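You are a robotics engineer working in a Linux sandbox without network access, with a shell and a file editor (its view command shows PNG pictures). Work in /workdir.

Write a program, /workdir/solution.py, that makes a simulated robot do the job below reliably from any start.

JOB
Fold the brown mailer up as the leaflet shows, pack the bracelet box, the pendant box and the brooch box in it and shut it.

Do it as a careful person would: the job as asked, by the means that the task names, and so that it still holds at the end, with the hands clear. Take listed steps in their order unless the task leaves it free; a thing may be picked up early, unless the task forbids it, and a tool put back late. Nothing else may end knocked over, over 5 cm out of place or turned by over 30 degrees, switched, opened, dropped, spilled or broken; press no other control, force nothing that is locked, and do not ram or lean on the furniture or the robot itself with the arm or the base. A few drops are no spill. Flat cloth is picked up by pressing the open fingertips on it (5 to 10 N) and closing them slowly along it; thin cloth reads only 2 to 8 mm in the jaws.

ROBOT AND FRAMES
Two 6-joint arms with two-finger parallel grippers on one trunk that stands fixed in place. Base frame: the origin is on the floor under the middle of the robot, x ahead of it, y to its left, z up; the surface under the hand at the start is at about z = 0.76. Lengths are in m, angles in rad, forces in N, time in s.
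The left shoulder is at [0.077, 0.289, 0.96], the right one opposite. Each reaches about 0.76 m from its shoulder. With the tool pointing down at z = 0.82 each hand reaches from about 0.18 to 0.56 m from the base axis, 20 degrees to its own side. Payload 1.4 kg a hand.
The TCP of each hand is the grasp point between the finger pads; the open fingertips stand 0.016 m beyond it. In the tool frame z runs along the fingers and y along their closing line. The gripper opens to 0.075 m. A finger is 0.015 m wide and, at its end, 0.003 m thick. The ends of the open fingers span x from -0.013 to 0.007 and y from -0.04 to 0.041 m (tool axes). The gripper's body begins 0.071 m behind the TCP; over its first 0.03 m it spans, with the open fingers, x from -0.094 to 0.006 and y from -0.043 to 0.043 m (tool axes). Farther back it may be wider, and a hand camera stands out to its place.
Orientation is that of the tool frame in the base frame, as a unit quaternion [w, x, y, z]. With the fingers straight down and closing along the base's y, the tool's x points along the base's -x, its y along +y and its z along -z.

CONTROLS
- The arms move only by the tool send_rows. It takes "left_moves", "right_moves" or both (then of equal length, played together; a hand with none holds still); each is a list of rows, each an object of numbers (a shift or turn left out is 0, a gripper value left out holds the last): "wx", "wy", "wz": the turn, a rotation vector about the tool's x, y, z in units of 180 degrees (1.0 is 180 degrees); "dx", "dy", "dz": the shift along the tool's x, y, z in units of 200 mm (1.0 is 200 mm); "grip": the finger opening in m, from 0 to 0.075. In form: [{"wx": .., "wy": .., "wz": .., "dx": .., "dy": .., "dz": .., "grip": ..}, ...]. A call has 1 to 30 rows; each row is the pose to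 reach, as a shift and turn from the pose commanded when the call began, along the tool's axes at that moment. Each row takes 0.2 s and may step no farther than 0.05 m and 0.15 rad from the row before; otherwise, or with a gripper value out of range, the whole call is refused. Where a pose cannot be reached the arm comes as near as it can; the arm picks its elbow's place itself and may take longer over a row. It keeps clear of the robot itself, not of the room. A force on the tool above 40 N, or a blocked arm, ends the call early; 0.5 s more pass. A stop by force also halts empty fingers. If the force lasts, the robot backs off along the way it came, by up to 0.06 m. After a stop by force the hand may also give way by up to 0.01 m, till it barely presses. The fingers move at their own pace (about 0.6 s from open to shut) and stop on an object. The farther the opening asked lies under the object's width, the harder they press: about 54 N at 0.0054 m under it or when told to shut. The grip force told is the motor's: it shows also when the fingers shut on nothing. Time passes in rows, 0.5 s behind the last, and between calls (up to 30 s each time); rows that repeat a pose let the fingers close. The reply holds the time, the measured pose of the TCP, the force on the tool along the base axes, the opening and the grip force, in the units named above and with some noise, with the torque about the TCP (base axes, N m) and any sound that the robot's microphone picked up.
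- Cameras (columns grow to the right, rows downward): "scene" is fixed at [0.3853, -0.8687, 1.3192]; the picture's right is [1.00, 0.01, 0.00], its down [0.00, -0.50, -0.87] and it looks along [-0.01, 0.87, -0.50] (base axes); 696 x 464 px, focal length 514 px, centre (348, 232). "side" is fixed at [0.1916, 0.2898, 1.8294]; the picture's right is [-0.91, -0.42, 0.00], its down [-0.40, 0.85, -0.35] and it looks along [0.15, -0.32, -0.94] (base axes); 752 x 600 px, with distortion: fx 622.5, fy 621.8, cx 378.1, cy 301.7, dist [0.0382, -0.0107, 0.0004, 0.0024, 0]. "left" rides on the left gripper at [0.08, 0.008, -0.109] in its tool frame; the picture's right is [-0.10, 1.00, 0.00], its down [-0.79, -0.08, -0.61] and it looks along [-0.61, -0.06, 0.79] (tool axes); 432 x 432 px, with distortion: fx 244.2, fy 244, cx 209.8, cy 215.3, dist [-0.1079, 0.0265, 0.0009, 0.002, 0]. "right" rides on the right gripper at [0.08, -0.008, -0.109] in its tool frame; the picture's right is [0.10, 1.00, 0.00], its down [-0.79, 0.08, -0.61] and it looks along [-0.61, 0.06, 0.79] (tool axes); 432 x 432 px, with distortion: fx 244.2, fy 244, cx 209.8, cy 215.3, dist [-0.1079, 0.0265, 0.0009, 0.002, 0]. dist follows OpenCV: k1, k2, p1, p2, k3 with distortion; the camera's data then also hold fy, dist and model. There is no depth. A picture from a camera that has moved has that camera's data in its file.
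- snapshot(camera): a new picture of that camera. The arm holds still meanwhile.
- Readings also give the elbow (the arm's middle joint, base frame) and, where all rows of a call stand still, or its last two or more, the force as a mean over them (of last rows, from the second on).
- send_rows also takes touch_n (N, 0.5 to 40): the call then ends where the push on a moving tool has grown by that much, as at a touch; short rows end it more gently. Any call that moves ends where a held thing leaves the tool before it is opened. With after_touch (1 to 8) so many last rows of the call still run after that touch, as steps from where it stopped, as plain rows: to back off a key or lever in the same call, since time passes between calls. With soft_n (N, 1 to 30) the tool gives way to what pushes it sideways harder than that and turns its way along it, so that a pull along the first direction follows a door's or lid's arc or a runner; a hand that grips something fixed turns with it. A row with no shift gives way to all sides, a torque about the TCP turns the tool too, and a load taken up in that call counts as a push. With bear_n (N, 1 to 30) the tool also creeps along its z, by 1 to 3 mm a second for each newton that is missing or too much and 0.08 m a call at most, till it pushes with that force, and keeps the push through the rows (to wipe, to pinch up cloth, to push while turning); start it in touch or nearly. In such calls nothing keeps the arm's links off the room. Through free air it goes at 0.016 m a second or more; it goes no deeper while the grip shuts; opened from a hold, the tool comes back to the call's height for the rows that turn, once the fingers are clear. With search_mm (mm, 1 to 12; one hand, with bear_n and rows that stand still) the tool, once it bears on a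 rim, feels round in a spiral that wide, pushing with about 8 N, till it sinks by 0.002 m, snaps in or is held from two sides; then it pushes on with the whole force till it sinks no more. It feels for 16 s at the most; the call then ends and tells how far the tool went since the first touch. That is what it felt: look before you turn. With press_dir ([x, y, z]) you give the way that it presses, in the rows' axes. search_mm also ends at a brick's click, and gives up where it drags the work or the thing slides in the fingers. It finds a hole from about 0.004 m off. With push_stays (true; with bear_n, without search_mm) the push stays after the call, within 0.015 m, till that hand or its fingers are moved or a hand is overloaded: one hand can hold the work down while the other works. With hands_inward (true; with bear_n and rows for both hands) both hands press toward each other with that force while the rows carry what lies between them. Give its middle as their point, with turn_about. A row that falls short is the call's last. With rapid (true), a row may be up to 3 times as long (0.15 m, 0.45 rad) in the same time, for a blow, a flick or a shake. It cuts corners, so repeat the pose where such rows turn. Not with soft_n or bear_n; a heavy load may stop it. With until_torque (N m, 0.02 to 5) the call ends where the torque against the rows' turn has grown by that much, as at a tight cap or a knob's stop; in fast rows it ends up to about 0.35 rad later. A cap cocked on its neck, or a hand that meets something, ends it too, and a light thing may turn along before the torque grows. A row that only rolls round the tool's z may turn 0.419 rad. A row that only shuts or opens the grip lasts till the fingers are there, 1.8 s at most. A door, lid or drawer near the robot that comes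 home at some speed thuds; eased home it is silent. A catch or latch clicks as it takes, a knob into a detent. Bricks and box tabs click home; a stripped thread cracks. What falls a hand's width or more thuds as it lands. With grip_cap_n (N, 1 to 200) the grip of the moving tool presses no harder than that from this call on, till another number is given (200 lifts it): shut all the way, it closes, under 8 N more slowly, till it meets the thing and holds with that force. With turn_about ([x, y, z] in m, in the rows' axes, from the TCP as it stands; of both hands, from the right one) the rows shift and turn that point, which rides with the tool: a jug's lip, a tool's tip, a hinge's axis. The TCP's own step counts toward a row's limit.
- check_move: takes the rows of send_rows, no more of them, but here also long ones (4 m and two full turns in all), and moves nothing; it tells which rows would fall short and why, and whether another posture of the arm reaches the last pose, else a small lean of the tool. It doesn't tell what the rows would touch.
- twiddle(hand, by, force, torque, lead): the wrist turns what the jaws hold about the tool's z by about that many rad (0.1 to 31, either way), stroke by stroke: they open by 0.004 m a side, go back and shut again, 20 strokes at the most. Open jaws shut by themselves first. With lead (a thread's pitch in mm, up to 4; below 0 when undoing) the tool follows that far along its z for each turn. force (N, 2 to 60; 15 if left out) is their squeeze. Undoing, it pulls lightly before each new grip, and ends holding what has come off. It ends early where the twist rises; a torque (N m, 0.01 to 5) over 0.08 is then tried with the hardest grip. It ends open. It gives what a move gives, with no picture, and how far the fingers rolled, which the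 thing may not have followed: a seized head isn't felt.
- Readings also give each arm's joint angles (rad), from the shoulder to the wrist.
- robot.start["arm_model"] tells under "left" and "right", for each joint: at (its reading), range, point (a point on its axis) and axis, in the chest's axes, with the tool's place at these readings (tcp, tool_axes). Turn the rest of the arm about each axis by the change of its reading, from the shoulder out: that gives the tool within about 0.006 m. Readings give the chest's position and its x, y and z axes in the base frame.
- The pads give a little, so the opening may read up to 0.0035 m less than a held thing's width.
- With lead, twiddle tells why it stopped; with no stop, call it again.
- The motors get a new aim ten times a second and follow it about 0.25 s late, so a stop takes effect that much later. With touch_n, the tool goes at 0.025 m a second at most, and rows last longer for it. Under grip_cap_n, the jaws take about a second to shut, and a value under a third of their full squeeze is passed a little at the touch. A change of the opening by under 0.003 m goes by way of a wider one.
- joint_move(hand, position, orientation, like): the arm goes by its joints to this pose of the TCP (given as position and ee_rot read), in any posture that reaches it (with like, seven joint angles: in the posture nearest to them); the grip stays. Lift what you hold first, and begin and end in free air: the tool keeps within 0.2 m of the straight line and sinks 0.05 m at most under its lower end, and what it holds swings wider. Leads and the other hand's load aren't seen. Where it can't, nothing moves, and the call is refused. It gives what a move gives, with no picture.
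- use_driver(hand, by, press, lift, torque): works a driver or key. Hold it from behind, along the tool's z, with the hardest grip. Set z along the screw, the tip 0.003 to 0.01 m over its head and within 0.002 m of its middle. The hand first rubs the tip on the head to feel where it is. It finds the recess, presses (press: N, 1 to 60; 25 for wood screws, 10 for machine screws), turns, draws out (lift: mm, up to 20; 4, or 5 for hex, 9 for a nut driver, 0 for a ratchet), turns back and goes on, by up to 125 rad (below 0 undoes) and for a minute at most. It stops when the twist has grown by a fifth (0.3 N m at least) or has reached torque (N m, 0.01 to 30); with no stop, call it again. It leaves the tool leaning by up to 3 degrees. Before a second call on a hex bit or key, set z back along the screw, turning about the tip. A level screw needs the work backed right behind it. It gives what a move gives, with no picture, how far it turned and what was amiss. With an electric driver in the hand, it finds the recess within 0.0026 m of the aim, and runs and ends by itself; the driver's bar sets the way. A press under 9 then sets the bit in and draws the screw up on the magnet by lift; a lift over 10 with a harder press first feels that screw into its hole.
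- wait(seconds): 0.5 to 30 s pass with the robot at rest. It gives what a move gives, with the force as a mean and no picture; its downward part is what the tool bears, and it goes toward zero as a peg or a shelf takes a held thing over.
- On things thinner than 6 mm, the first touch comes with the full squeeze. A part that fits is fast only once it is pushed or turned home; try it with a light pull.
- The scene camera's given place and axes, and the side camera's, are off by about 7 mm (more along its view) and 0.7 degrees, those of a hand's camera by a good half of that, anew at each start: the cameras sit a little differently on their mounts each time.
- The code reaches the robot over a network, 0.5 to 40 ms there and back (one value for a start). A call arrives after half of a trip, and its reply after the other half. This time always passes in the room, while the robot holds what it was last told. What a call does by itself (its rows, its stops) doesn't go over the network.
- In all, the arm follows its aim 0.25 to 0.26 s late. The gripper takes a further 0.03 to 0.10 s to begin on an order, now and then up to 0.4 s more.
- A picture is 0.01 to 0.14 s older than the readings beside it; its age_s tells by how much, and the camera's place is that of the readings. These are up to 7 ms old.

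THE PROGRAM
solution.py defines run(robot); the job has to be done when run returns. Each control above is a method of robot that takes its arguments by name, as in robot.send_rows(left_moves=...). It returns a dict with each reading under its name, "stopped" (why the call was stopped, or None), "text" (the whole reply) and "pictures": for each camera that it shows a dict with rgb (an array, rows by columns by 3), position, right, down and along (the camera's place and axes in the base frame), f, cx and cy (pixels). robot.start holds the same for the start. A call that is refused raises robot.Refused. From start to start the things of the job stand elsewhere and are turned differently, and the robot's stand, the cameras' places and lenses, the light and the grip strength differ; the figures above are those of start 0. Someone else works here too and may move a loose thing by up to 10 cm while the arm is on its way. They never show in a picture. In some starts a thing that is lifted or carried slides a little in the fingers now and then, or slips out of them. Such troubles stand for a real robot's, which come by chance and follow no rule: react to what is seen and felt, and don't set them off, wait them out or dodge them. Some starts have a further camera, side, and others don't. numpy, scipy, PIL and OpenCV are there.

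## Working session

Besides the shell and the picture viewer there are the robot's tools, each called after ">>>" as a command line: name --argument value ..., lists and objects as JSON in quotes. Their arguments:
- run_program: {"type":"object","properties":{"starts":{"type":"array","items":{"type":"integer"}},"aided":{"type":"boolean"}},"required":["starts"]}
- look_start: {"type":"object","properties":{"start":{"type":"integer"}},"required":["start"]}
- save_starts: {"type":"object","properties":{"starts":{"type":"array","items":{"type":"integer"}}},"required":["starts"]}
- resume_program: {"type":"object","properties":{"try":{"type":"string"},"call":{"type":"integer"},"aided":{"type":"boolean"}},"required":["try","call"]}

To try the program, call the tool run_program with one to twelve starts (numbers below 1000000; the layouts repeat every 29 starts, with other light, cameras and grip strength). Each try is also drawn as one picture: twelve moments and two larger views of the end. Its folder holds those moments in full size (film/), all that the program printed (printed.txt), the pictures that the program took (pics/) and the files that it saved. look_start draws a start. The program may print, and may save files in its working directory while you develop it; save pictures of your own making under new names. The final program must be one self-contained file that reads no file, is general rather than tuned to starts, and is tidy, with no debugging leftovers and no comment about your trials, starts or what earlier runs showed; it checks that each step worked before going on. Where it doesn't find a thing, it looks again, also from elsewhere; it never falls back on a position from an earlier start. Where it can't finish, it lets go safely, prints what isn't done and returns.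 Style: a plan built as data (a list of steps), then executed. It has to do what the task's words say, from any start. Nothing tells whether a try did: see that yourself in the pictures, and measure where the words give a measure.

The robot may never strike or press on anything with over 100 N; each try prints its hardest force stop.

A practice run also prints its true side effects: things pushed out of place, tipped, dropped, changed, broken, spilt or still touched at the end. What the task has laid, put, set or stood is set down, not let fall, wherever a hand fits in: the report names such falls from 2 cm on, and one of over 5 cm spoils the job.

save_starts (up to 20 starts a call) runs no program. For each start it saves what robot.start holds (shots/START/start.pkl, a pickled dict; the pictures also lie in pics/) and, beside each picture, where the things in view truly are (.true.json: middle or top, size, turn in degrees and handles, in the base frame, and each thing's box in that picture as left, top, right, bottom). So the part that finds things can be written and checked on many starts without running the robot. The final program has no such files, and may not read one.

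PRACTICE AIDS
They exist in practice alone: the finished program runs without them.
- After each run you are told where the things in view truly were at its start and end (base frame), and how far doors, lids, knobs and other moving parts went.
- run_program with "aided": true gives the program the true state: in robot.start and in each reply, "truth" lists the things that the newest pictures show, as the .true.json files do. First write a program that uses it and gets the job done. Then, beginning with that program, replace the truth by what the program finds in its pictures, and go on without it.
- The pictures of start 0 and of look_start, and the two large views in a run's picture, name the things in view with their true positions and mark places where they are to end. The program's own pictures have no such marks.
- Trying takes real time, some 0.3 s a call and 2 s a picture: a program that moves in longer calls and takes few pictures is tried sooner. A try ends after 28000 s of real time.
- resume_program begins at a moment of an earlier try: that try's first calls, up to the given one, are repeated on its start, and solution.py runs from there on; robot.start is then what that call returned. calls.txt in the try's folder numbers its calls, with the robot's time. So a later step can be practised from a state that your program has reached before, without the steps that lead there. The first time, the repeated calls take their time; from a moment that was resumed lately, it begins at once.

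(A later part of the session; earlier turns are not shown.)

```bash
cd /workdir; cat src/d_motion.py; cat dev/ed.py dev/t.sh dev/f.sh dev/o.sh dev/s.sh dev/dryall.sh dev/flow.py
```

```text
# ---------------------------------------------------------------- moving without bumping into things

ROW_TIME = 0.2
NOWHERE = np.array([3000.0, 0, 0])
ROBOT_BODY = [((-150, -470, 800), (165, 470, 858)), ((-40, -40, 850), (40, 40, 1600)),
              ((10, 250, 850), (125, 350, 1000)), ((10, -350, 850), (125, -250, 1000))]


def tight(room, least, plenty):
    """0 where there is plenty of room, 1 where there is just enough, and more below that."""
    return np.maximum((plenty - room) / (plenty - least), 0) ** 2


def pointing(roll, lean, towards):
    """Tool axes: fingers down, rolled, and with the wrist leaning towards that compass direction."""
    return turn(spin(turn(EZ, towards), EY), lean) @ turn(EZ, roll) @ DOWN


def tip_at(R, point, tip=TIP):
    return pose(R, point - spin(R, tip))


@dataclass
class Stroke:
    """The ways in which a hand could make one movement; poses and forces are in the mailer's frame."""
    side: str
    poses: np.ndarray  # ways x moments x 4 x 4
    cost: np.ndarray
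    gaps: np.ndarray = 0.0
    forces: np.ndarray = 0.0
    angles: dict = field(default_factory=dict)
    touches: tuple = ()
    shifts: np.ndarray = field(default_factory=pose)  # where the mailer has got to at each moment
    pins: bool = False  # whether the fingertips need the table under them

    def __post_init__(self):
        moments = self.poses.shape[-3]
        self.shifts = np.broadcast_to(self.shifts, (moments, 4, 4))
        self.gaps = np.broadcast_to(self.gaps, moments).astype(float)
        self.forces = np.broadcast_to(self.forces, (moments, 3)).astype(float)

    def way(self, index):
        return replace(self, poses=self.poses[index], cost=self.cost[index])

    def after(self, moment):
        return Stroke(self.side, self.poses[moment:], self.cost, self.gaps[moment:], self.forces[moment:])


class Rig:
    """The two arms and what is known about the things around them."""

    def __init__(self, robot):
        self.robot = robot
        self.reply = robot.start
        self.arms = {side: Arm(side) for side in SIGN}
        self.random = np.random.default_rng(0)
        self.place = NOWHERE
        self.table_edges = np.array([[1.0, 0, 0]])
        self.angles = {name: 0.0 for name in PANELS if name != "floor"}
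        self.boxes = {}
        self.carried = {}
        self.clicks = Counter()
        self.latching = None  # the side whose tabs a click would come from
        self.whim = 0  # grows with each failure, so that the next try is made in another way
        for side in SIGN:
            self.take_readings_as_aim(side)

    @property
    def frame(self):
        return placed(*self.place)

    def table_room(self, points):
        """How far inside the table's edges these points of the base frame lie."""
        return (points[..., :2] @ self.table_edges[:, :2].T - self.table_edges[:, 2]).min(-1)

    def read_pose(self, side):
        w, x, y, z = self.reply[f"{side}_ee_rot"]
        return pose(Rotation.from_quat([x, y, z, w]).as_matrix(), np.multiply(self.reply[f"{side}_position"], 1000))

    def read_joints(self, side):
        return self.arms[side].ik(self.read_pose(side))

    def read_force(self, side):
        """The push of that hand on its work, in the mailer's axes."""
        return -spin(inv(self.frame), self.reply.get(f"{side}_mean force", self.reply[f"{side}_force"]))

    def read_gap(self, side):
        return self.reply[f"{side}_opening"] * 1000

    def hand(self, side):
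        """Where that hand is, in the mailer's frame."""
        return inv(self.frame) @ self.arms[side].true(self.read_joints(side))

    def take_readings_as_aim(self, side):
        arm = self.arms[side]
        arm.aim, arm.force = self.read_pose(side), np.zeros(3)
        arm.pose = arm.true(self.read_joints(side))

    def wait(self, seconds):
        self.hear(self.robot.wait(seconds=seconds))

    def hear(self, reply):
        self.reply = reply
        self.clicks[self.latching] += str(reply.get("heard")).count("click")

    def play(self, tracks, rest=0, **options):
        """Sends rows of motor angles and finger gaps for one or both arms, splitting rows that are too long."""
        pieces, rows = 1, {}
        for side, (q, gaps) in tracks.items():
            arm = self.arms[side]
            q = np.r_[[arm.ik(arm.aim)], np.clip(q, JOINT_LOW + .004, JOINT_HIGH - .004)]
            steps = inv(arm.fk(q[:-1])) @ arm.fk(q[1:])
            pieces = np.maximum(pieces, np.maximum(norm(steps[:, :3, 3]) / 48, norm(rotvec(steps[:, :3, :3])) / .144))
            rows[side] = np.c_[q, np.r_[arm.gap, gaps]]
        ends = np.r_[0, np.cumsum(np.ceil(pieces))]
        order = np.arange(1, ends[-1] + rest + 1)
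        while len(order):
            part, moves = np.array_split(order, -(-len(order) // 30))[0], {}
            for side in tracks:
                arm = self.arms[side]
                *q, gaps = (np.interp(part, ends, column) for column in rows[side].T)
                aims = arm.fk(np.transpose(q))
                steps = inv(arm.aim) @ aims
                table = np.c_[rotvec(steps[:, :3, :3]) / np.pi, steps[:, :3, 3] / 200, np.clip(gaps / 1000, 0, .075)]
                moves[f"{side}_moves"] = [dict(zip(("wx", "wy", "wz", "dx", "dy", "dz", "grip"), row))
                                          for row in table.tolist()]
                arm.aim, arm.gap = aims[-1], gaps[-1]
            order = order[self.send(list(tracks), len(part), **moves, **options):]

    def send(self, sides, count, **arguments):
        """Gives the number of rows that are done; card that brushes past the fingers is no reason to give up."""
        try:
            self.hear(self.robot.send_rows(**arguments))
            stop, short = self.reply["stopped"], any("out of reach" in key for key in self.reply)
        except self.robot.Refused as refusal:
            stop, short = str(refusal), True
        if short:
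            for side in sides:
                self.settle(side)
        if stop: self.note(f"STOP {stop[:70]} {self.reply['left_force']} {self.reply['right_force']}")
        if stop and "left the tool" in stop and not (short or self.carried):
            pressing = {side: (arm.ik(arm.aim)[None], np.array([arm.gap]))
                        for side, arm in self.arms.items() if side not in sides}
            for side, arm in self.arms.items():
                arm.aim = self.read_pose(side)
            if pressing:
                self.play(pressing)
            return max(int(stop.split()[3]) - 1, 0)
        if stop or short:
            for side in SIGN:
                self.take_readings_as_aim(side)
            raise Failed(f"an arm was stopped: {stop or 'out of reach'}")
        return count

    def settle(self, side):
        """Makes the arm's aim the place where it is, after a move was cut short."""
        try:
            self.reply = self.robot.joint_move(hand=side, position=list(self.reply[f"{side}_position"]),
                                               orientation=list(self.reply[f"{side}_ee_rot"]))
        except self.robot.Refused:
            pass
        self.take_readings_as_aim(side)

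    def glide(self, goals, speed=60, rest=0, **options):
        """Moves hands in step through (poses, gaps, forces) given in the mailer's frame."""
        keys, spans = {}, 1e-3
        for side, (poses, gaps, forces) in goals.items():
            arm = self.arms[side]
            poses = np.concatenate([[arm.pose], self.frame @ np.reshape(poses, (-1, 4, 4))])
            gaps = np.r_[arm.gap, np.broadcast_to(arm.gap if gaps is None else gaps, len(poses) - 1)]
            forces = np.r_[[arm.force], np.broadcast_to(spin(self.frame, forces), (len(poses) - 1, 3))]
            aims = arm.fk(arm.motor(poses, forces))
            steps = inv(aims[:-1]) @ aims[1:]
            spans = np.maximum(spans, np.max([norm(steps[:, :3, 3]) / speed, norm(rotvec(steps[:, :3, :3])) / .55,
                                              np.abs(np.diff(gaps)) / 60], 0))
            keys[side] = poses, gaps, forces
        times = np.r_[0, np.cumsum(spans)]
        at = np.interp(np.linspace(0, times[-1], int(times[-1] / ROW_TIME) + 2)[1:], times, np.arange(len(times)))
        i = np.minimum(at.astype(int), len(spans) - 1)
        share = (at - i)[:, None]
        tracks = {}
        for side, (poses, gaps, forces) in keys.items():
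            arm = self.arms[side]
            steps = inv(poses[i]) @ poses[i + 1]
            dense = poses[i] @ pose(rot(rotvec(steps[:, :3, :3]) * share), steps[:, :3, 3] * share)
            tracks[side] = (arm.motor(dense, forces[i] + (forces[i + 1] - forces[i]) * share),
                            np.interp(at, np.arange(len(gaps)), gaps))
            arm.pose, arm.force = poses[-1], forces[-1]
        self.play(tracks, rest, **options)

    def move(self, side, poses, gaps=None, forces=(0, 0, 0), **options):
        self.glide({side: (poses, gaps, forces)}, **options)

    def follow(self, stroke, part, **options):
        self.move(stroke.side, stroke.poses[part], stroke.gaps[part], stroke.forces[part], **options)

    def grip(self, side, gap, squeeze=200):
        arm = self.arms[side]
        self.play({side: (arm.ik(arm.aim)[None], np.array([gap], float))}, rest=3, grip_cap_n=squeeze)

    def crowding(self, side, poses, gaps, angles=None, touches=(), shifts=np.eye(4), spare=0):
        """How cramped a hand is at each of its poses (base frame), and the balls that cover its arm there."""
        balls = self.arms[side].balls(poses, gaps)
        local = put(inv(self.frame @ shifts)[..., None, :, :], balls)
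        angles = {**self.angles, **(angles or {})}
        loose = np.concatenate([card_distance(local[..., :FINGERS, :], angles, touches),
                                card_distance(local[..., FINGERS:, :], angles)], -1)
        for name, where in self.boxes.items():
            if name not in touches:
                loose = np.minimum(loose, distance_to_box(balls, name, where))
        low = local[..., 2] - BALL_RADII
        if "table" in touches:
            low = low[..., FINGER_ENDS:]
        return (self.near_body(balls) + tight(low.min(-1), 3, 8 + spare)
                + tight((loose - BALL_RADII).min(-1), 2, 8 + spare)), balls

    @staticmethod
    def near_body(balls):
        return tight((np.min([box_distance(balls, *box) for box in ROBOT_BODY], 0) - BALL_RADII).min(-1), 14, 26)

    @staticmethod
    def elbowing(balls, others):
        balls, others = np.float32(balls - (400, 0, TABLE)), np.float32(others - (400, 0, TABLE))
        square = ((balls ** 2).sum(-1)[..., :, None] + (others ** 2).sum(-1)[..., None, :]
                  - 2 * balls @ np.swapaxes(others, -1, -2))
        apart = np.sqrt(np.maximum(square, 0)) - np.float32(BALL_RADII[:, None] + BALL_RADII)
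        return tight(apart.min((-1, -2)), 18, 35)

    def rate(self, stroke, keep=60):
        """The best ways of a stroke: their numbers, how cramped they are and the balls that they sweep."""
        moments = stroke.poses.shape[1]
        some = np.unique(np.linspace(0, moments - 1, min(moments, 14)).round().astype(int))
        poses = self.frame @ stroke.poses[:, some]
        arm = self.arms[stroke.side]
        q = arm.motor(poses, spin(self.frame, stroke.forces[some]))
        strain = tight(joint_room(q).min(1), .02, .14)
        if stroke.pins:
            strain += tight(self.table_room(put(poses, TIP)).min(1), 16, 26)
        ways = np.argsort(stroke.cost + strain)[:8 * keep]
        angles = {name: a[some] if np.size(a) == moments > 1 else a for name, a in stroke.angles.items()}
        crowding, balls = self.crowding(stroke.side, poses[ways], stroke.gaps[some], angles, stroke.touches, stroke.shifts[some])
        aimed = arm.balls(arm.fk(q[ways, ::2]), stroke.gaps[some][::2])
        cramp = strain[ways] + crowding.max(1) + self.near_body(aimed).max(1)
        balls = np.concatenate([balls, aimed], 1)
        best = np.argsort(stroke.cost[ways] + cramp)[:keep]
        return ways[best], cramp[best], balls[best]

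    def choose(self, first, *others, limit=4.0):
        """Picks a way for a stroke of one hand and for the strokes that the other hand makes meanwhile."""
        first, *others = (replace(stroke, cost=stroke.cost + self.whim * self.random.random(len(stroke.cost)))
                          for stroke in (first, *others))
        ways, cramp, balls = self.rate(first)
        total, picks = first.cost[ways] + cramp, []
        for stroke in others:
            its_ways, its_cramp, its_balls = self.rate(stroke, 30)
            pair = its_cramp + np.array([self.elbowing(its_balls[:, :, None], b).max((1, 2)) for b in balls])
            best = (pair + stroke.cost[its_ways]).argmin(1)
            pair = pair[np.arange(len(ways)), best]
            total, cramp = total + pair + stroke.cost[its_ways[best]], np.maximum(cramp, pair)
            picks.append(its_ways[best])
        best = total.argmin()
        self.cramp = cramp[best], total[best]
        if cramp[best] > limit:
            raise Failed("there is no room for the hands")
        return [first.way(ways[best])] + [stroke.way(pick[best]) for stroke, pick in zip(others, picks)]

    def travel(self, side, goal, gap, rest=0):
        """Takes a hand through free air to a pose in the mailer's frame, round whatever is in the way."""
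        arm, other = self.arms[side], self.arms[OTHER[side]]
        goal = self.frame @ goal
        low, high = JOINT_LOW + .01, JOINT_HIGH - .01
        start, end = arm.ik(arm.aim), np.clip(arm.motor(goal), low, high)
        others = other.balls(other.pose, other.gap)

        def route(bows, share):
            waves = np.sin(np.pi * share[:, None] * np.arange(1, 5))
            return np.clip(start + (end - start) * share[:, None] + waves @ bows, low, high)

        def opening(share):
            return np.interp(share, (.25, .75), (arm.gap, gap))

        def strides(poses):
            corners = put(poses[..., None, :, :], [(0, 0, 20), (86, 0, -120), (-90, 0, -80)])
            return norm(np.diff(corners, axis=-3, prepend=corners[..., :1, :, :])).max(-1)

        bows, spread = np.zeros((4, 6)), np.array([.2, .2, .2, .3, .3, .2]) / np.arange(1, 5)[:, None]
        share = np.linspace(0, 1, 12 + int(strides(arm.fk(route(bows, np.linspace(0, 1, 9)))).sum() / 24))
        sizes, free = np.linspace(0, 1, 20)[:, None, None], 0
        for attempt in range(24):
            tries = np.r_[bows + self.random.normal(size=(20, 4, 6)) * spread * sizes ** 2, bows * sizes[4:-1:3]]
            q = route(tries if attempt else tries[:1], share)
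            poses = arm.true(q)
            cramp, balls = self.crowding(side, poses, opening(share), spare=16)
            cramp += self.elbowing(balls, others) + self.load_crowding(side, poses) + tight(joint_room(q), 0, .05)
            cramp, stride = np.sqrt(cramp), strides(poses)
            gone = np.cumsum(stride, 1)
            excused = np.maximum(cramp[:, :1] - gone / 80, cramp[:, -1:] - (gone[:, -1:] - gone) / 80)
            worst = np.maximum(cramp - np.maximum(excused, 0), 0) + np.maximum(stride / 45 - 1, 0)
            best = (worst.max(1) + worst.mean(1) + gone[:, -1] / 1000 + .1 * norm(np.diff(q, axis=1)).sum(1)).argmin()
            bows = tries[best]
            free += worst[best].max() < .15 + .02 * attempt
            if free > min(attempt, 2):
                break
        if attempt > 8: self.note(f"TRAVEL {side} att {attempt} worst {worst[best].max():.2f} len {gone[best, -1]:.0f} n {len(share)}")
        if worst[best].max() > .9:
            raise Failed(f"there is no free way for the {side} hand")
        share = np.linspace(0, 1, 200)
        q = route(bows, share)
        steps = inv(arm.fk(q[:-1])) @ arm.fk(q[1:])
        spans = np.max([norm(steps[:, :3, 3]) / 220, norm(rotvec(steps[:, :3, :3])) / .68,
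                        np.abs(np.diff(q, axis=0)).max(1) / .9], 0)
        times = np.r_[0, np.cumsum(spans + 1e-3)]
        share = np.interp(np.linspace(0, times[-1], int(times[-1] / ROW_TIME) + 2)[1:], times, share)
        arm.pose, arm.force = goal, np.zeros(3)
        self.play({side: (route(bows, share), opening(share))}, rest)

    def load_crowding(self, side, poses):
        """How near a carried box comes to the card, the table and the robot."""
        if side not in self.carried:
            return 0
        name, held = self.carried[side]
        points = put((poses @ held)[..., None, :, :], box_points(name))
        room = np.min([card_distance(put(inv(self.frame), points), self.angles), points[..., 2] - TABLE - 20,
                       box_distance(points, *ROBOT_BODY[0])], 0)
        return tight(room.min(-1), 8, 30)

    def begin(self, stroke):
        self.travel(stroke.side, stroke.poses[0], stroke.gaps[0])

    def feel_down(self, side, target, depth=7):
        """Lowers the fingertips until they bear on something; gives how far above the target that was."""
        self.move(side, pose(p=6 * EZ) @ target, rest=2)
        idle = np.clip(self.read_force(side)[2], -1, 1)
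        for height in np.arange(0, -depth, -1.5):
            self.move(side, pose(p=height * EZ) @ target, rest=2)
            if idle - self.read_force(side)[2] > 2.2:
                return self.hand(side)[2, 3] - target[2, 3]
        raise Failed(f"the {side} hand feels nothing under it")

    def press(self, hold, force, sideways=0):
        """Sets the fingertips on the card and presses it to the table."""
        side, target = hold.side, hold.poses[0]
        self.travel(side, target @ pose(p=-35 * EZ), hold.gaps[0])
        height = self.feel_down(side, target, 14)
        hold.poses = pose(p=height * EZ) @ hold.poses
        hold.forces[0] = -.6 * force * EZ
        self.bear(hold, 0, -force * EZ + sideways)

    def bear(self, stroke, moment, force):
        """Corrects a stroke's push at one moment until the arm feels that force."""
        for _ in range(5):
            self.follow(stroke, moment, speed=40, rest=2)
            missing = force - self.read_force(stroke.side)
            if abs(missing[2]) < 2 and norm(missing[:2]) < 1.5:
                break
            stroke.forces[moment] += np.clip(.8 * missing, -6, 6)

    def let_go(self, *holds):
        self.glide({hold.side: (hold.poses[-1], None, (0, 0, 0)) for hold in holds}, rest=1)
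        self.glide({hold.side: ([pose(p=6 * EZ) @ hold.poses[-1], hold.poses[-1] @ pose(p=-35 * EZ)], None, (0, 0, 0))
                    for hold in holds})


def ed(name,*pairs):
    import glob
    p=glob.glob(f'/workdir/src/{name}_*.py')[0] if len(name)==1 else name;s=open(p).read()
    for a,b in zip(pairs[::2],pairs[1::2]):
        if '…' in a:
            h,t=a.split('…');assert s.count(h)==1,(s.count(h),h);i=s.index(h);k=s.index(t,i+len(h)) if t else len(s);s=s[:i]+b+s[k:]
        else: assert s.count(a)==1,(s.count(a),a);s=s.replace(a,b)
    open(p,'w').write(s)
cd /workdir; for d in runs/$1_*; do echo "[${d#*start}] $(grep -E 'Trouble|FAIL|Error|STOP|TRAVEL|thud' $d/out.txt | grep -v 'left the tool' | sed 's/Trouble while trying to //' | cut -c1-130 | tr '\n' ';') rep: $(grep '##' $d/out.txt | cut -d' ' -f3- | sort | uniq -c | awk '$1>1' | tr -s ' ' | tr '\n' ';') $(grep -oE '## (click|lean|push).{6}' $d/out.txt | tr '\n' ' ')"; done
# f.sh dir from to
grep -v -E 'look$|@\[ ?-[0-9]+ +-?1[456][0-9] +2[34][0-9]\]' /workdir/runs/$1/out.txt | sed -n "/$2/,\$p" | sed -E 's/ [lr](fe|be|ow)=(89|90)[.0-9]*//g' | head -${3:-30} | cut -c1-${4:-150}
sh /workdir/dev/outs.sh "${1:-.}" 400 | grep -v 'look$' | grep -v '  plan 0.[0-4]' | sed -E 's/ [lr](fe|be|ow)=(89|90)[.0-9]*//g' | cut -c1-${2:-170}
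# s.sh run : one line per start with steps and resulting angles
for d in /workdir/runs/$1_*; do echo "[$(basename $d)] $(grep -E '^==|##|Trouble|FAIL|Error|STOP|SEEN|TRAVEL|leant|thud|^end' $d/out.txt | sed -E 's/^== ([0-9]+) t[0-9]+ \[[^]]*\]/@\1/; s/^[0-9]+ ## /|/; s/ the / /g; s/Trouble while trying to [^:]*:/!!/; s/ +TEXT//' | cut -c1-70 | tr '\n' ' ' | tr -s ' ')"; done
cd /workdir; echo ${1:-$(seq 0 28)} | tr ' ' '\n' | xargs -P2 -I{} sh -c 'python3 dev/try.py {} > /tmp/dry{}.txt 2>&1'
for n in ${1:-$(seq 0 28)}; do echo "$n: clear$(grep -c '## move' /tmp/dry$n.txt) pack$(grep -c '## pack' /tmp/dry$n.txt) max$(grep plan /tmp/dry$n.txt | awk '{print $2}' | sort -n | tail -1) $(grep -E 'Trouble|FAILED|Error' /tmp/dry$n.txt | sed 's/Trouble while trying to//' | uniq -c | cut -c5-110 | tr '\n' ';') $(tail -1 /tmp/dry$n.txt)"; done
import sys; sys.path.insert(0,'/workdir/dev')
from harness import *
def run(robot):
    j=Dev(robot)
    def f():
        j.ready();j.save();j.execute(build_plan())
    j.do(f)
```

```bash
cd /workdir; cat src/e_strokes.py; sh dev/f.sh 080_start316 '^== 7' 15
```

```text
# ---------------------------------------------------------------- movements that fold card

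HOLD = 19  # N with which one hand pins the card to the table
SIGHT = np.array([0, -.36, .93])
BERTHS = {"bracelet box": (36, 2), "pendant box": (-22, 33), "brooch box": (-22, -40)}


def compass(vector):
    return np.degrees(np.arctan2(vector[1], vector[0]))


def holding(side, spots, swings=(), on=("floor",)):
    """Shut fingertips standing on the card, clear of all that swings about meanwhile."""
    spot, roll, lean, towards = choices(range(len(spots)), range(-135, 181, 45), (0, 15, 28, 40, 50, 58), range(0, 360, 20))
    wanted = (lean > 0) | (towards == 0)
    spot, roll, lean, towards = spot[wanted].astype(int), roll[wanted], lean[wanted], towards[wanted]
    points = np.c_[np.array(spots)[spot], CARD + 2.5 * np.sin(np.radians(lean))]
    return Stroke(side, tip_at(pointing(roll, lean, towards), points)[:, None], (lean / 70) ** 2 + .1 * spot,
                  forces=-HOLD * EZ, angles=dict(swings), touches=(*on, "table"), pins=True)


def floor_holding(side, swings):
    return holding(side, [(x, y * SIGN[side]) for y in (30, 55, 75) for x in (0, -20)], swings)


def dragging(side, shifts, angles):
    """Shut fingertips stand on the card and take it along."""
    flap = side_swings(side, 0, 0)
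    if max(angles[name] for name in flap) < 8:
        spots = [(-52, 170), (0, 240), (52, 170), (0, 170), (0, 135), (0, 75)]
    else:
        spots, flap = [(0, 75), (-20, 65)], ()
    stand = holding(side, np.multiply(spots, (1, SIGN[side])), on=(*flap, "floor"))
    return Stroke(side, shifts @ stand.poses, stand.cost, forces=-10 * EZ, touches=stand.touches, shifts=shifts, pins=True)


def facing(name, flip, tilt, slant=0.0, yaw=0.0):
    """Tool axes with the fingers closing across a flat panel's edge and the wrist tilted outwards."""
    panel = PANELS[name]
    return (turn(EZ, yaw) @ turn(panel.axis, -np.asarray(tilt)) @ turn(panel.out, slant)
            @ turn(EZ, compass(panel.axis) + flip) @ DOWN)


def on_face(name, swings, radii, along, proud=CARD / 2):
    """Points on a panel's outer face while the card swings."""
    return put(panel_frames(swings)[name], PANELS[name].point(radii, along) - np.multiply.outer(proud, EZ))


def riding(name, swings, radii, along, flip, yaw):
    """Poses of a hand whose fingers lie along both faces of a panel while the card swings."""
    return panel_frames(swings)[name] @ tip_at(facing(name, flip, 90, yaw=yaw), PANELS[name].point(radii, along), PAD)


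def prying(side, name, along, swings, radii, pushes):
    """The pad of one open finger catches a flat panel's cut edge, lifts it and goes on along its outer face."""
    panel, gap = PANELS[name], 50
    beyond, heights, tilts = np.array([(6, 35, 6), (6, 0, 6), (0, 0, 6), (0, 2, 10), (0, 4, 28)]).T
    edge = panel.point(panel.length + beyond, along) + np.outer(heights - CARD / 2, EZ)
    points = on_face(name, swings, radii, along)
    flip, slant, tilt = choices((0, 180), range(-30, 31, 10), (42, 35, 28, 23))[..., None]
    risen = np.maximum.accumulate(points[:, 2])
    tilts = np.minimum(np.r_[tilts, np.interp(risen, (10, 18, 40, 65), (34, 42, 42, 28))], tilt)
    on_heel = facing(name, flip, 0, slant)[..., 2, 0] > 0
    axes = facing(name, flip, tilts, slant * np.where(on_heel, np.r_[0 * heights, np.interp(risen, (10, 45), (0, 1))], 1))
    finger = TIP + np.outer(np.sign(axes[:, 0, :, 1] @ panel.out) * gap / 2, EY)
    forces = -np.outer(np.r_[0, 0, [pushes[0]] * 3, pushes], panel.out)
    forces[1:3, 2] = -1.5, -2
    cost = ((42 - tilt) / 28) ** 2 + (slant / 25) ** 2
    return Stroke(side, tip_at(axes, np.r_[edge, points], finger[:, None]), cost[:, 0], gap, forces,
                  {name: np.r_[0 * heights, angles] for name, angles in swings.items()}, (name, "table"))


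def front_raising(side):
    """Pries the front wall up and folds it far enough over to spring back upright."""
    wall = np.array([8, 15, 22, 30, 38, 50, 65, 80, 100, 122, 140, 156])
    stroke = prying(side, "front wall", 35 * SIGN[side], {"front wall": wall}, np.interp(wall, (38, 72), (70, 59)),
                    np.interp(wall, (35, 65, 140), (7.5, 4, 2.5)))
    stroke.forces[-2:, 2] = -6, -15
    return stroke


def wing_creasing(side):
    """Pries a lid wing up far enough for its edge to stay well off the table."""
    name, wing = f"{side} lid wing", np.array([9, 17, 26, 36, 46, 57])
    return prying(side, name, 216, {name: wing}, 61, np.interp(wing, (30, 57), (7, 3)))


def back_raising(side, angles):
    """Grips a creased wing and by it folds the back wall over and the lid back."""
    name = f"{side} lid wing"
    start = angles["back wall"], angles["lid"], angles[name]
    wall, lid, wing, radii, gaps, pushes = np.array([
        (*start, 110, 40, 0), (*start, 76, 30, 0), (*start, 50, 12, 0),
        (12, 7, start[2], 50, 0, 1.2), (35, 3, 20, 50, 0, 1.2), (60, -6, 15, 50, 0, 4), (85, -16, 15, 50, 0, 7),
        (105, -28, 10, 50, 0, 6), (125, -42, 5, 50, 0, 5), (140, -50, 0, 50, 0, 6), (156, -60, 0, 50, 0, 14),
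        (135, -40, 0, 50, 0, 3), (115, -24, -4, 50, 0, 0), (90, 6, -9, 50, 0, -3),
        (92, -17, 0, 50, 0, 0), (92, -17, 0, 50, 36, 0), (92, -17, 4, 95, 36, 0)]).T
    passed = np.maximum.accumulate(wall) <= min(start[0], 100)
    wall[passed], lid[passed] = start[:2]
    swings = {"back wall": wall, "lid": lid, name: wing}
    flip, first, last = choices((0, 180), range(-40, 41, 10), range(-60, 1, 10))[..., None]
    yaw = SIGN[side] * (first + (last - first) * np.minimum(np.maximum.accumulate(wall) / 85, 1))
    forces = spin(panel_frames(swings)["back wall"], EZ) * pushes[:, None]
    return Stroke(side, riding(name, swings, radii, 212, flip, yaw), (np.abs(first - last) / 30 + ((last + 20) / 20) ** 2)[:, 0],
                  gaps, forces, swings, (name, "lid", "table"))


def side_raising(side):
    """Pries a side flap up, stands its outer wall against the ears and bends the inner wall over them."""
    outer, over = np.array([(2, 4), (4, 7), (7, 11), (12, 18), (20, 22), (35, 22), (55, 20), (72, 17), (88, 16),
                            (88, 45), (88, 75), (88, 102)], float).T
    return prying(side, f"{side} inner wall", -6, side_swings(side, outer, over, np.maximum(over / 2, over - 8)), np.interp(outer + over, (38, 72, 104), (67.5, 52, 26)),
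                  np.interp(outer + over, (11, 45, 110, 180), (6, 2.5, 1.5, 0)))


def side_rolling(side, angles):
    """One finger squares the wall's top and rolls the inner wall down; the other backs the outer wall until they pinch."""
    s, name, wall = SIGN[side], f"{side} inner wall", f"{side} outer wall"
    bend = angles[f"{side} wall top"] + angles[name]
    hooked = bend > 75  # then the outer finger has to stand the wall up
    start, bend, spare = (angles[wall], 105, 5) if hooked else (angles[wall] - 8, bend, 40)
    outer = np.r_[start, np.linspace(start, 90, 4), [90] * 8]
    over, radii, tilts, slack, down = np.array(
        [(bend, 22, 20, spare + more, 0) for more in (12, 12, 0, 0, 0)]
        + [((bend + 105) / 2, 22, 20, spare / 2 + 3, 0), (105, 22, 25, 6, 0), (125, 18, 34, 2, 2), (142, 16, 38, -3, 9),
           (145, 40, 25, 0, 0), (150, 67, 10, 0, 0), (165, 67, 0, 0, 0), (180, 67, 0, 0, 0)], float).T
    swings = side_swings(side, outer, over, np.interp(over, (0, 105, 150, 180), (0, 94, 98, 90)))
    ride = (outer - 90) * hooked
    points = on_face(name, {**swings, wall: outer - ride}, radii, 0, CARD / 2 + 1.5)
    points[0] += 20 * s * EY + 28 * EZ
    points[:, 2] = np.maximum(points[:, 2], 10.5)
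    gaps = np.clip((108.2 + slack - s * points[:, 1]) / np.cos(np.radians(tilts)), 9, WIDE)
    flip, slant = choices((0, 180), range(-30, 31, 5))[..., None]
    axes = facing(name, flip, tilts, slant)
    finger = np.zeros(axes.shape[:-1]) + 14.5 * EZ
    finger[..., 1] = -s * np.sign(axes[..., 1, 1]) * (gaps / 2 + 1.5)
    return Stroke(side, PANELS[wall].fold(ride) @ tip_at(axes, points, finger), (slant[:, 0] / 30) ** 2, gaps,
                  -np.outer(down, EZ) - np.outer(hooked * np.r_[0, 0, 1, 2, [3.5] * 5, 2, 0, 0, 0], s * EY), swings, (*swings, f"{side} front ear", f"{side} back ear"))


def ear_folding(side, end, angles):
    """Shut fingers swing an ear far inwards; they push low down, so that its wall is not bent back."""
    name, ahead = f"{side} {end} ear", 1 if end == "back" else -1
    start = angles[name] - 26
    swing = np.r_[start, np.linspace(start, 153, 13)]
    radii, heights = np.r_[62, 62, 49, [46] * 11], np.interp(swing, (-30, 30, 90), (22, 18, 11))
    frames = panel_frames({**angles, name: swing})[name]
    points = put(frames, PANELS[name].point(radii, ahead * (65 + heights[:, None])) - 3 * EZ)
    points[:, 2] = np.maximum(points[:, 2], 11)
    roll, lean, first, more = choices(range(10, 91, 10), range(20, 61, 4), range(-40, 31, 10), (0, 25))[..., None]
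    towards = SIGN[side] * (90 + ahead * (first + more * np.interp(swing, (0, 120), (0, 1))))
    poses = tip_at(pointing(SIGN[side] * roll, lean, towards), points)
    poses[:, 0] = pose(p=.6 * ahead * np.maximum(first + 10, 0) * EX) @ poses[:, 0] @ pose(p=-60 * EZ)
    pushed = np.r_[angles[name], angles[name] + 24, (swing + np.interp(swing, (-40, 90), (62, 12)))[2:]]
    return Stroke(side, poses, (((lean - 38) / 50) ** 2 + ((first + 30) / 80) ** 2 + (25 - more) / 200)[:, 0], 0,
                  spin(frames, EZ) * np.r_[0, 0, [1.2] * 12][:, None], {name: pushed}, ("table",))


def wall_holding(side, shifts=np.eye(4)[None], swings=()):
    """The fingers come down over a finished side wall, grip it and take the tray along."""
    flip, yaw, along = choices((0, 180), range(-50, 51, 10), (-25, -40, -5))[..., None]
    name = f"{side} outer wall"
    poses = pose(p=-3.4 * SIGN[side] * EY) @ riding(name, {name: 90}, 60, along[..., None], flip, yaw)
    return Stroke(side, np.concatenate([poses @ pose(p=-60 * EZ), shifts @ poses], 1),
                  ((yaw / 50) ** 2 + np.abs(along + 25) / 100)[:, 0], np.r_[34, [0] * len(shifts)], angles=dict(swings),
                  touches=(*side_swings(side, 0, 0), f"{side} front ear", f"{side} back ear"), shifts=np.r_[shifts[:1], shifts])


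def flap_twisting(side, angles, lid, flap, radius=42):
    """Grips the tuck flap by a corner, and leads both it and the lid through these angles."""
    name = "tuck flap"
    swings = {"lid": np.r_[[angles["lid"]] * 2, lid], name: np.r_[[angles[name]] * 2, flap]}
    flip, yaw = choices((0, 180), range(0, 126, 5))[..., None]
    along = np.interp(yaw, (0, 60, 120), (58, 72, 92))[..., None] * SIGN[side]
    poses = riding(name, {**angles, **swings}, radius, along, flip, yaw * SIGN[side])
    poses[:, 0] = poses[:, 0] @ pose(p=-55 * EZ)
    return Stroke(side, poses, ((yaw[:, 0] - 60) / 80) ** 2, np.r_[36, np.zeros(np.size(lid) + 1)], 0, swings, (name,))


def wing_rolling(side, angles):
    """One finger swings a lid wing round while the other stays behind the lid, until they pinch both."""
    name, panel = f"{side} lid wing", PANELS[f"{side} lid wing"]
    wing = np.r_[angles[name] - 20, np.linspace(angles[name] - 20, 167, 13)]
    points = put(panel.fold(wing), panel.point(46, 199) - 3 * EZ)
    points[0] += 40 * panel.out
    gaps = np.maximum(points[:, 2] - 1.5 + np.interp(wing, (100, 140), (12, 0)), 0)
    flip, yaw = choices((0, 180), range(-60, 11, 5))[..., None]
    axes = facing(name, flip, 90, yaw=yaw * SIGN[side] + 0 * wing)
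    finger = np.zeros(axes.shape[:-1]) + (3, 0, 14.5)
    finger[..., 1] = np.sign(axes[..., 2, 1]) * (gaps / 2 + 1.5)
    poses = panel_frames(angles)["lid"] @ tip_at(axes, points, finger)
    return Stroke(side, poses, (yaw[:, 0] / 50) ** 2, gaps, 0, {**angles, name: wing}, (name, "lid"))


def flap_tucking(side, angles):
    """Grips the side of the tuck flap, lowers the lid by it and leads the flap in behind the front wall."""
    name, back = "tuck flap", angles["back wall"] - 90
    lean = back + angles["lid"]
    lean = np.r_[lean, np.linspace(lean, 52, 6), 54, 60, 64, 67]
    swings = {"lid": lean - back, name: np.r_[angles[name], np.linspace(angles[name], 104, 6), 116, 116, 112, 103]}
    flip, yaw, twist = choices((0, 180), (98, 102, 106), (0, 8, 16, 24))[..., None]
    frames = panel_frames({**angles, **swings})[name]
    point = PANELS[name].point(30, 95 * SIGN[side])
    poses = frames @ tip_at(turn(PANELS[name].axis, twist * np.r_[1, 1, .7, .4, .1, [0] * 6])
                            @ facing(name, flip, 90, yaw=yaw * SIGN[side]), point, PAD)
    poses[:, 0] = poses[:, 0] @ pose(p=-45 * EZ)
    return Stroke(side, poses, ((yaw - 98) / 20 + (twist / 20) ** 2)[:, 0], np.r_[30, [0] * 10], 0, swings,
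                  (name, "lid", f"{side} lid wing"))


def lid_pressing(side, angles):
    """Shut fingertips keep the half-shut lid's hinge down and go along with it; then they move out and press it home."""
    lean, radii, above, pushes = np.array(
        [(52, 28, 40, 0), (52, 28, 0, 6), (54, 28, 0, 6), (60, 28, 0, 6), (64, 28, 0, 6), (67, 28, 0, 5),
         (67, 28, 25, 0), (67, 90, 20, 0), (67, 90, 0, 2), (74, 90, 0, 3), (82, 90, 0, 3), (91, 90, 0, 7)]).T
    swings = {"lid": lean + 90 - angles["back wall"], "tuck flap": 92}
    points = on_face("lid", {**angles, **swings}, radii, 25 * SIGN[side], 2.5) + np.outer(above, EZ)
    roll, lean, towards = choices(range(-135, 181, 45), (0, 15, 30), range(0, 360, 30))[..., None]
    return Stroke(side, tip_at(pointing(roll, lean, towards), points), (lean[:, 0] / 50) ** 2, 0,
                  -np.outer(pushes, EZ), swings, ("lid",))


def carrying(side, name, origin, targets, costs, lift):
    """Grips a box across its width, and sets it down at one of the targets."""
    length, width, height = BOX_SIZES[name]
    alike = symmetries(name)
    grips = np.r_[choices((-20, 0, 10, 17, 24, 32, 45), (0, min(length / 2 - 22, 14)), [4]).T, [(52, length / 2 - 10, 8)]]
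    first, flip, target, grip = choices(range(len(alike)), (0, 180), range(len(targets)), range(len(grips))).astype(int)
    slant, along, up = grips[grip].T
    held = tip_at(pointing(0, slant, 180), np.c_[-along, 0 * up, up - height / 2])
    pick, drop = origin @ alike[first] @ held, targets[target] @ pose(turn(EZ, flip)) @ held
    poses = pose(p=np.outer((60, 0, lift, lift, 30, 0), EZ)) @ np.stack([pick] * 3 + [drop] * 3, 1)
    return Stroke(side, poses, ((slant - 10) / 40) ** 2 + along / 100 + costs[target],
                  width + np.array([21, 21, 4, 4, 4, 4]), touches=(name, "floor", "table"))


def pulling(side, name, first, last):
    """Shut fingertips bear on a box's top and draw its middle from the first point to the last."""
    points = np.array([first, first, first, last, last, last]) + np.outer((45, 13, 11, 11, 13, 45), EZ)
    lean, towards, nearer = choices(range(10, 56, 9), range(140, 241, 10), (0, 10))[..., None]
    forces = np.outer((0, 0, -6, -6, 0, 0), EZ) + np.outer((0, 0, 1, 2.5, 0, 0), unit(last - first))
    poses = tip_at(pointing(towards - 180, lean, towards), points + spin(turn(EZ, towards), EX) * nearer[..., None])
    return Stroke(side, poses, ((lean / 60) ** 2 + nearer / 20)[:, 0], 0, forces, touches=(name, "table"))


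def nudging(side, name, where, way):
    """Shut fingers go down between a box and the tray's wall and push the box that way."""
    inward, corners = unit(way), box_corners(name, where)
    edge = corners[np.argsort(corners @ inward)[:4]].mean(0) * (1, 1, 0) + (corners[:, 2].min() + 8) * EZ
    start = np.clip(edge - 8 * inward, (-60, -95, 9), (60, 95, 60))
    points = np.array([start, start, edge + way - 3 * inward, start, start]) + np.outer((90, 0, 0, 20, 90), EZ)
    flip, lean, slant = choices((0, 180), range(10, 36, 5), range(-30, 31, 10))[..., None]
    axes = turn(inward, slant) @ pointing(compass(inward) + 90 + flip, lean, compass(inward))
    return Stroke(side, tip_at(axes, points), ((lean / 40) ** 2 + (slant / 30) ** 2)[:, 0],
                  touches=(name, "floor", "front wall", "left inner wall", "right inner wall"))


def berths(name, others):
    """Places for a box in the tray and their costs; it is tilted a little, so that the fingers stay clear of the wall."""
    length, width, height = BOX_SIZES[name]
    end = min(51, 84 - length / 2)
    spots = np.r_[[(*BERTHS[name], 0)], choices((-24, 0, 26), np.linspace(-end, end, 5), (0, 22, 41)).T]
    level = pose(turn(EZ, 90), spots + (CARD + height / 2) * EZ)
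    middle = put(level[:, None], box_points(name) * (1, 1, 0))
    room = np.min([distance_to_box(middle, *other).min(1) for other in others.items()] + [np.full(len(spots), 99)], 0)
    spot = spots[(tight(room, 0, 4) + norm((spots - spots[0]) / (90, 250, 25))).argmin()]
    tilt = np.array([6, 9, 12, 15, 18.0])
    rise = (height * np.cos(np.radians(tilt)) + width * np.sin(np.radians(tilt))) / 2
    return pose(turn(EY, -np.sign(spot[0]) * tilt) @ turn(EZ, 90), spot + np.outer(CARD + rise, EZ)), (tilt / 20) ** 2


def viewing(side, camera, target, bearing, lean, distance):
    """Poses in which the hand's camera has the target in the part of its picture that the fingers leave free."""
    roll, more_lean, aside, farther = choices(range(-90, 91, 15), range(-20, 21, 10), range(-45, 46, 15), (0, -40, -80))
    poses = tip_at(pointing(roll, lean + more_lean, bearing + aside), target, put(camera, np.outer(distance + farther, SIGHT)))
    cost = (roll / 90) ** 2 + (more_lean / 20) ** 2 + (aside / 40) ** 2 + (farther / 60) ** 2
    return Stroke(side, poses[:, None], cost, WIDE)
== 73 t123 [352 115 -1]
  plan 0.00 0.10 l r6 l0 t-180 @[-20 244   3] | r r-39 l0 t-180 @[ -30 -170    3]
88 STOP stopped in row 10 (left hand): the force on the tool passed its limit [-0.3, -0.2, 0.0] [1.3, -0.4, 2.8] bw=1.0 off[16.5 14.5 14.6]
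Trouble while trying to lift a lid wing: an arm was stopped: stopped in row 10 (left hand): the force on the tool passed its limit at 40 N (the readin
== 99 t165 [369 129 13]
  plan 0.01 0.08 l r47 l0 t-180 @[-58 169   3] | r r92 l15 t-38 @[ -44 -171    3]
114 dragged off[0.4 1.6 1.6]
== 119 t202 [372 137 26]
119 ## lift a lid wing
  plan 0.00 0.41 r r135 l40 t-160 @[170   0   4] | l r-0 l6 t90 @[216 140   3]
140 nick -1.8 bw=-0.0 llw=1.2
142 pry l tip[212 121 51] F[1 -1 2] lag[-3.5 -7.2 -0.4] llw=38.5
143 creased l tip[213 107 63] F[1 -1 2] lag[-2.6 -4 -1.5] llw=56.9
146 off llw=28.2 off[-1.1 -0.4 -0.2]
== 151 t262 [371 136 26] llw=26
```

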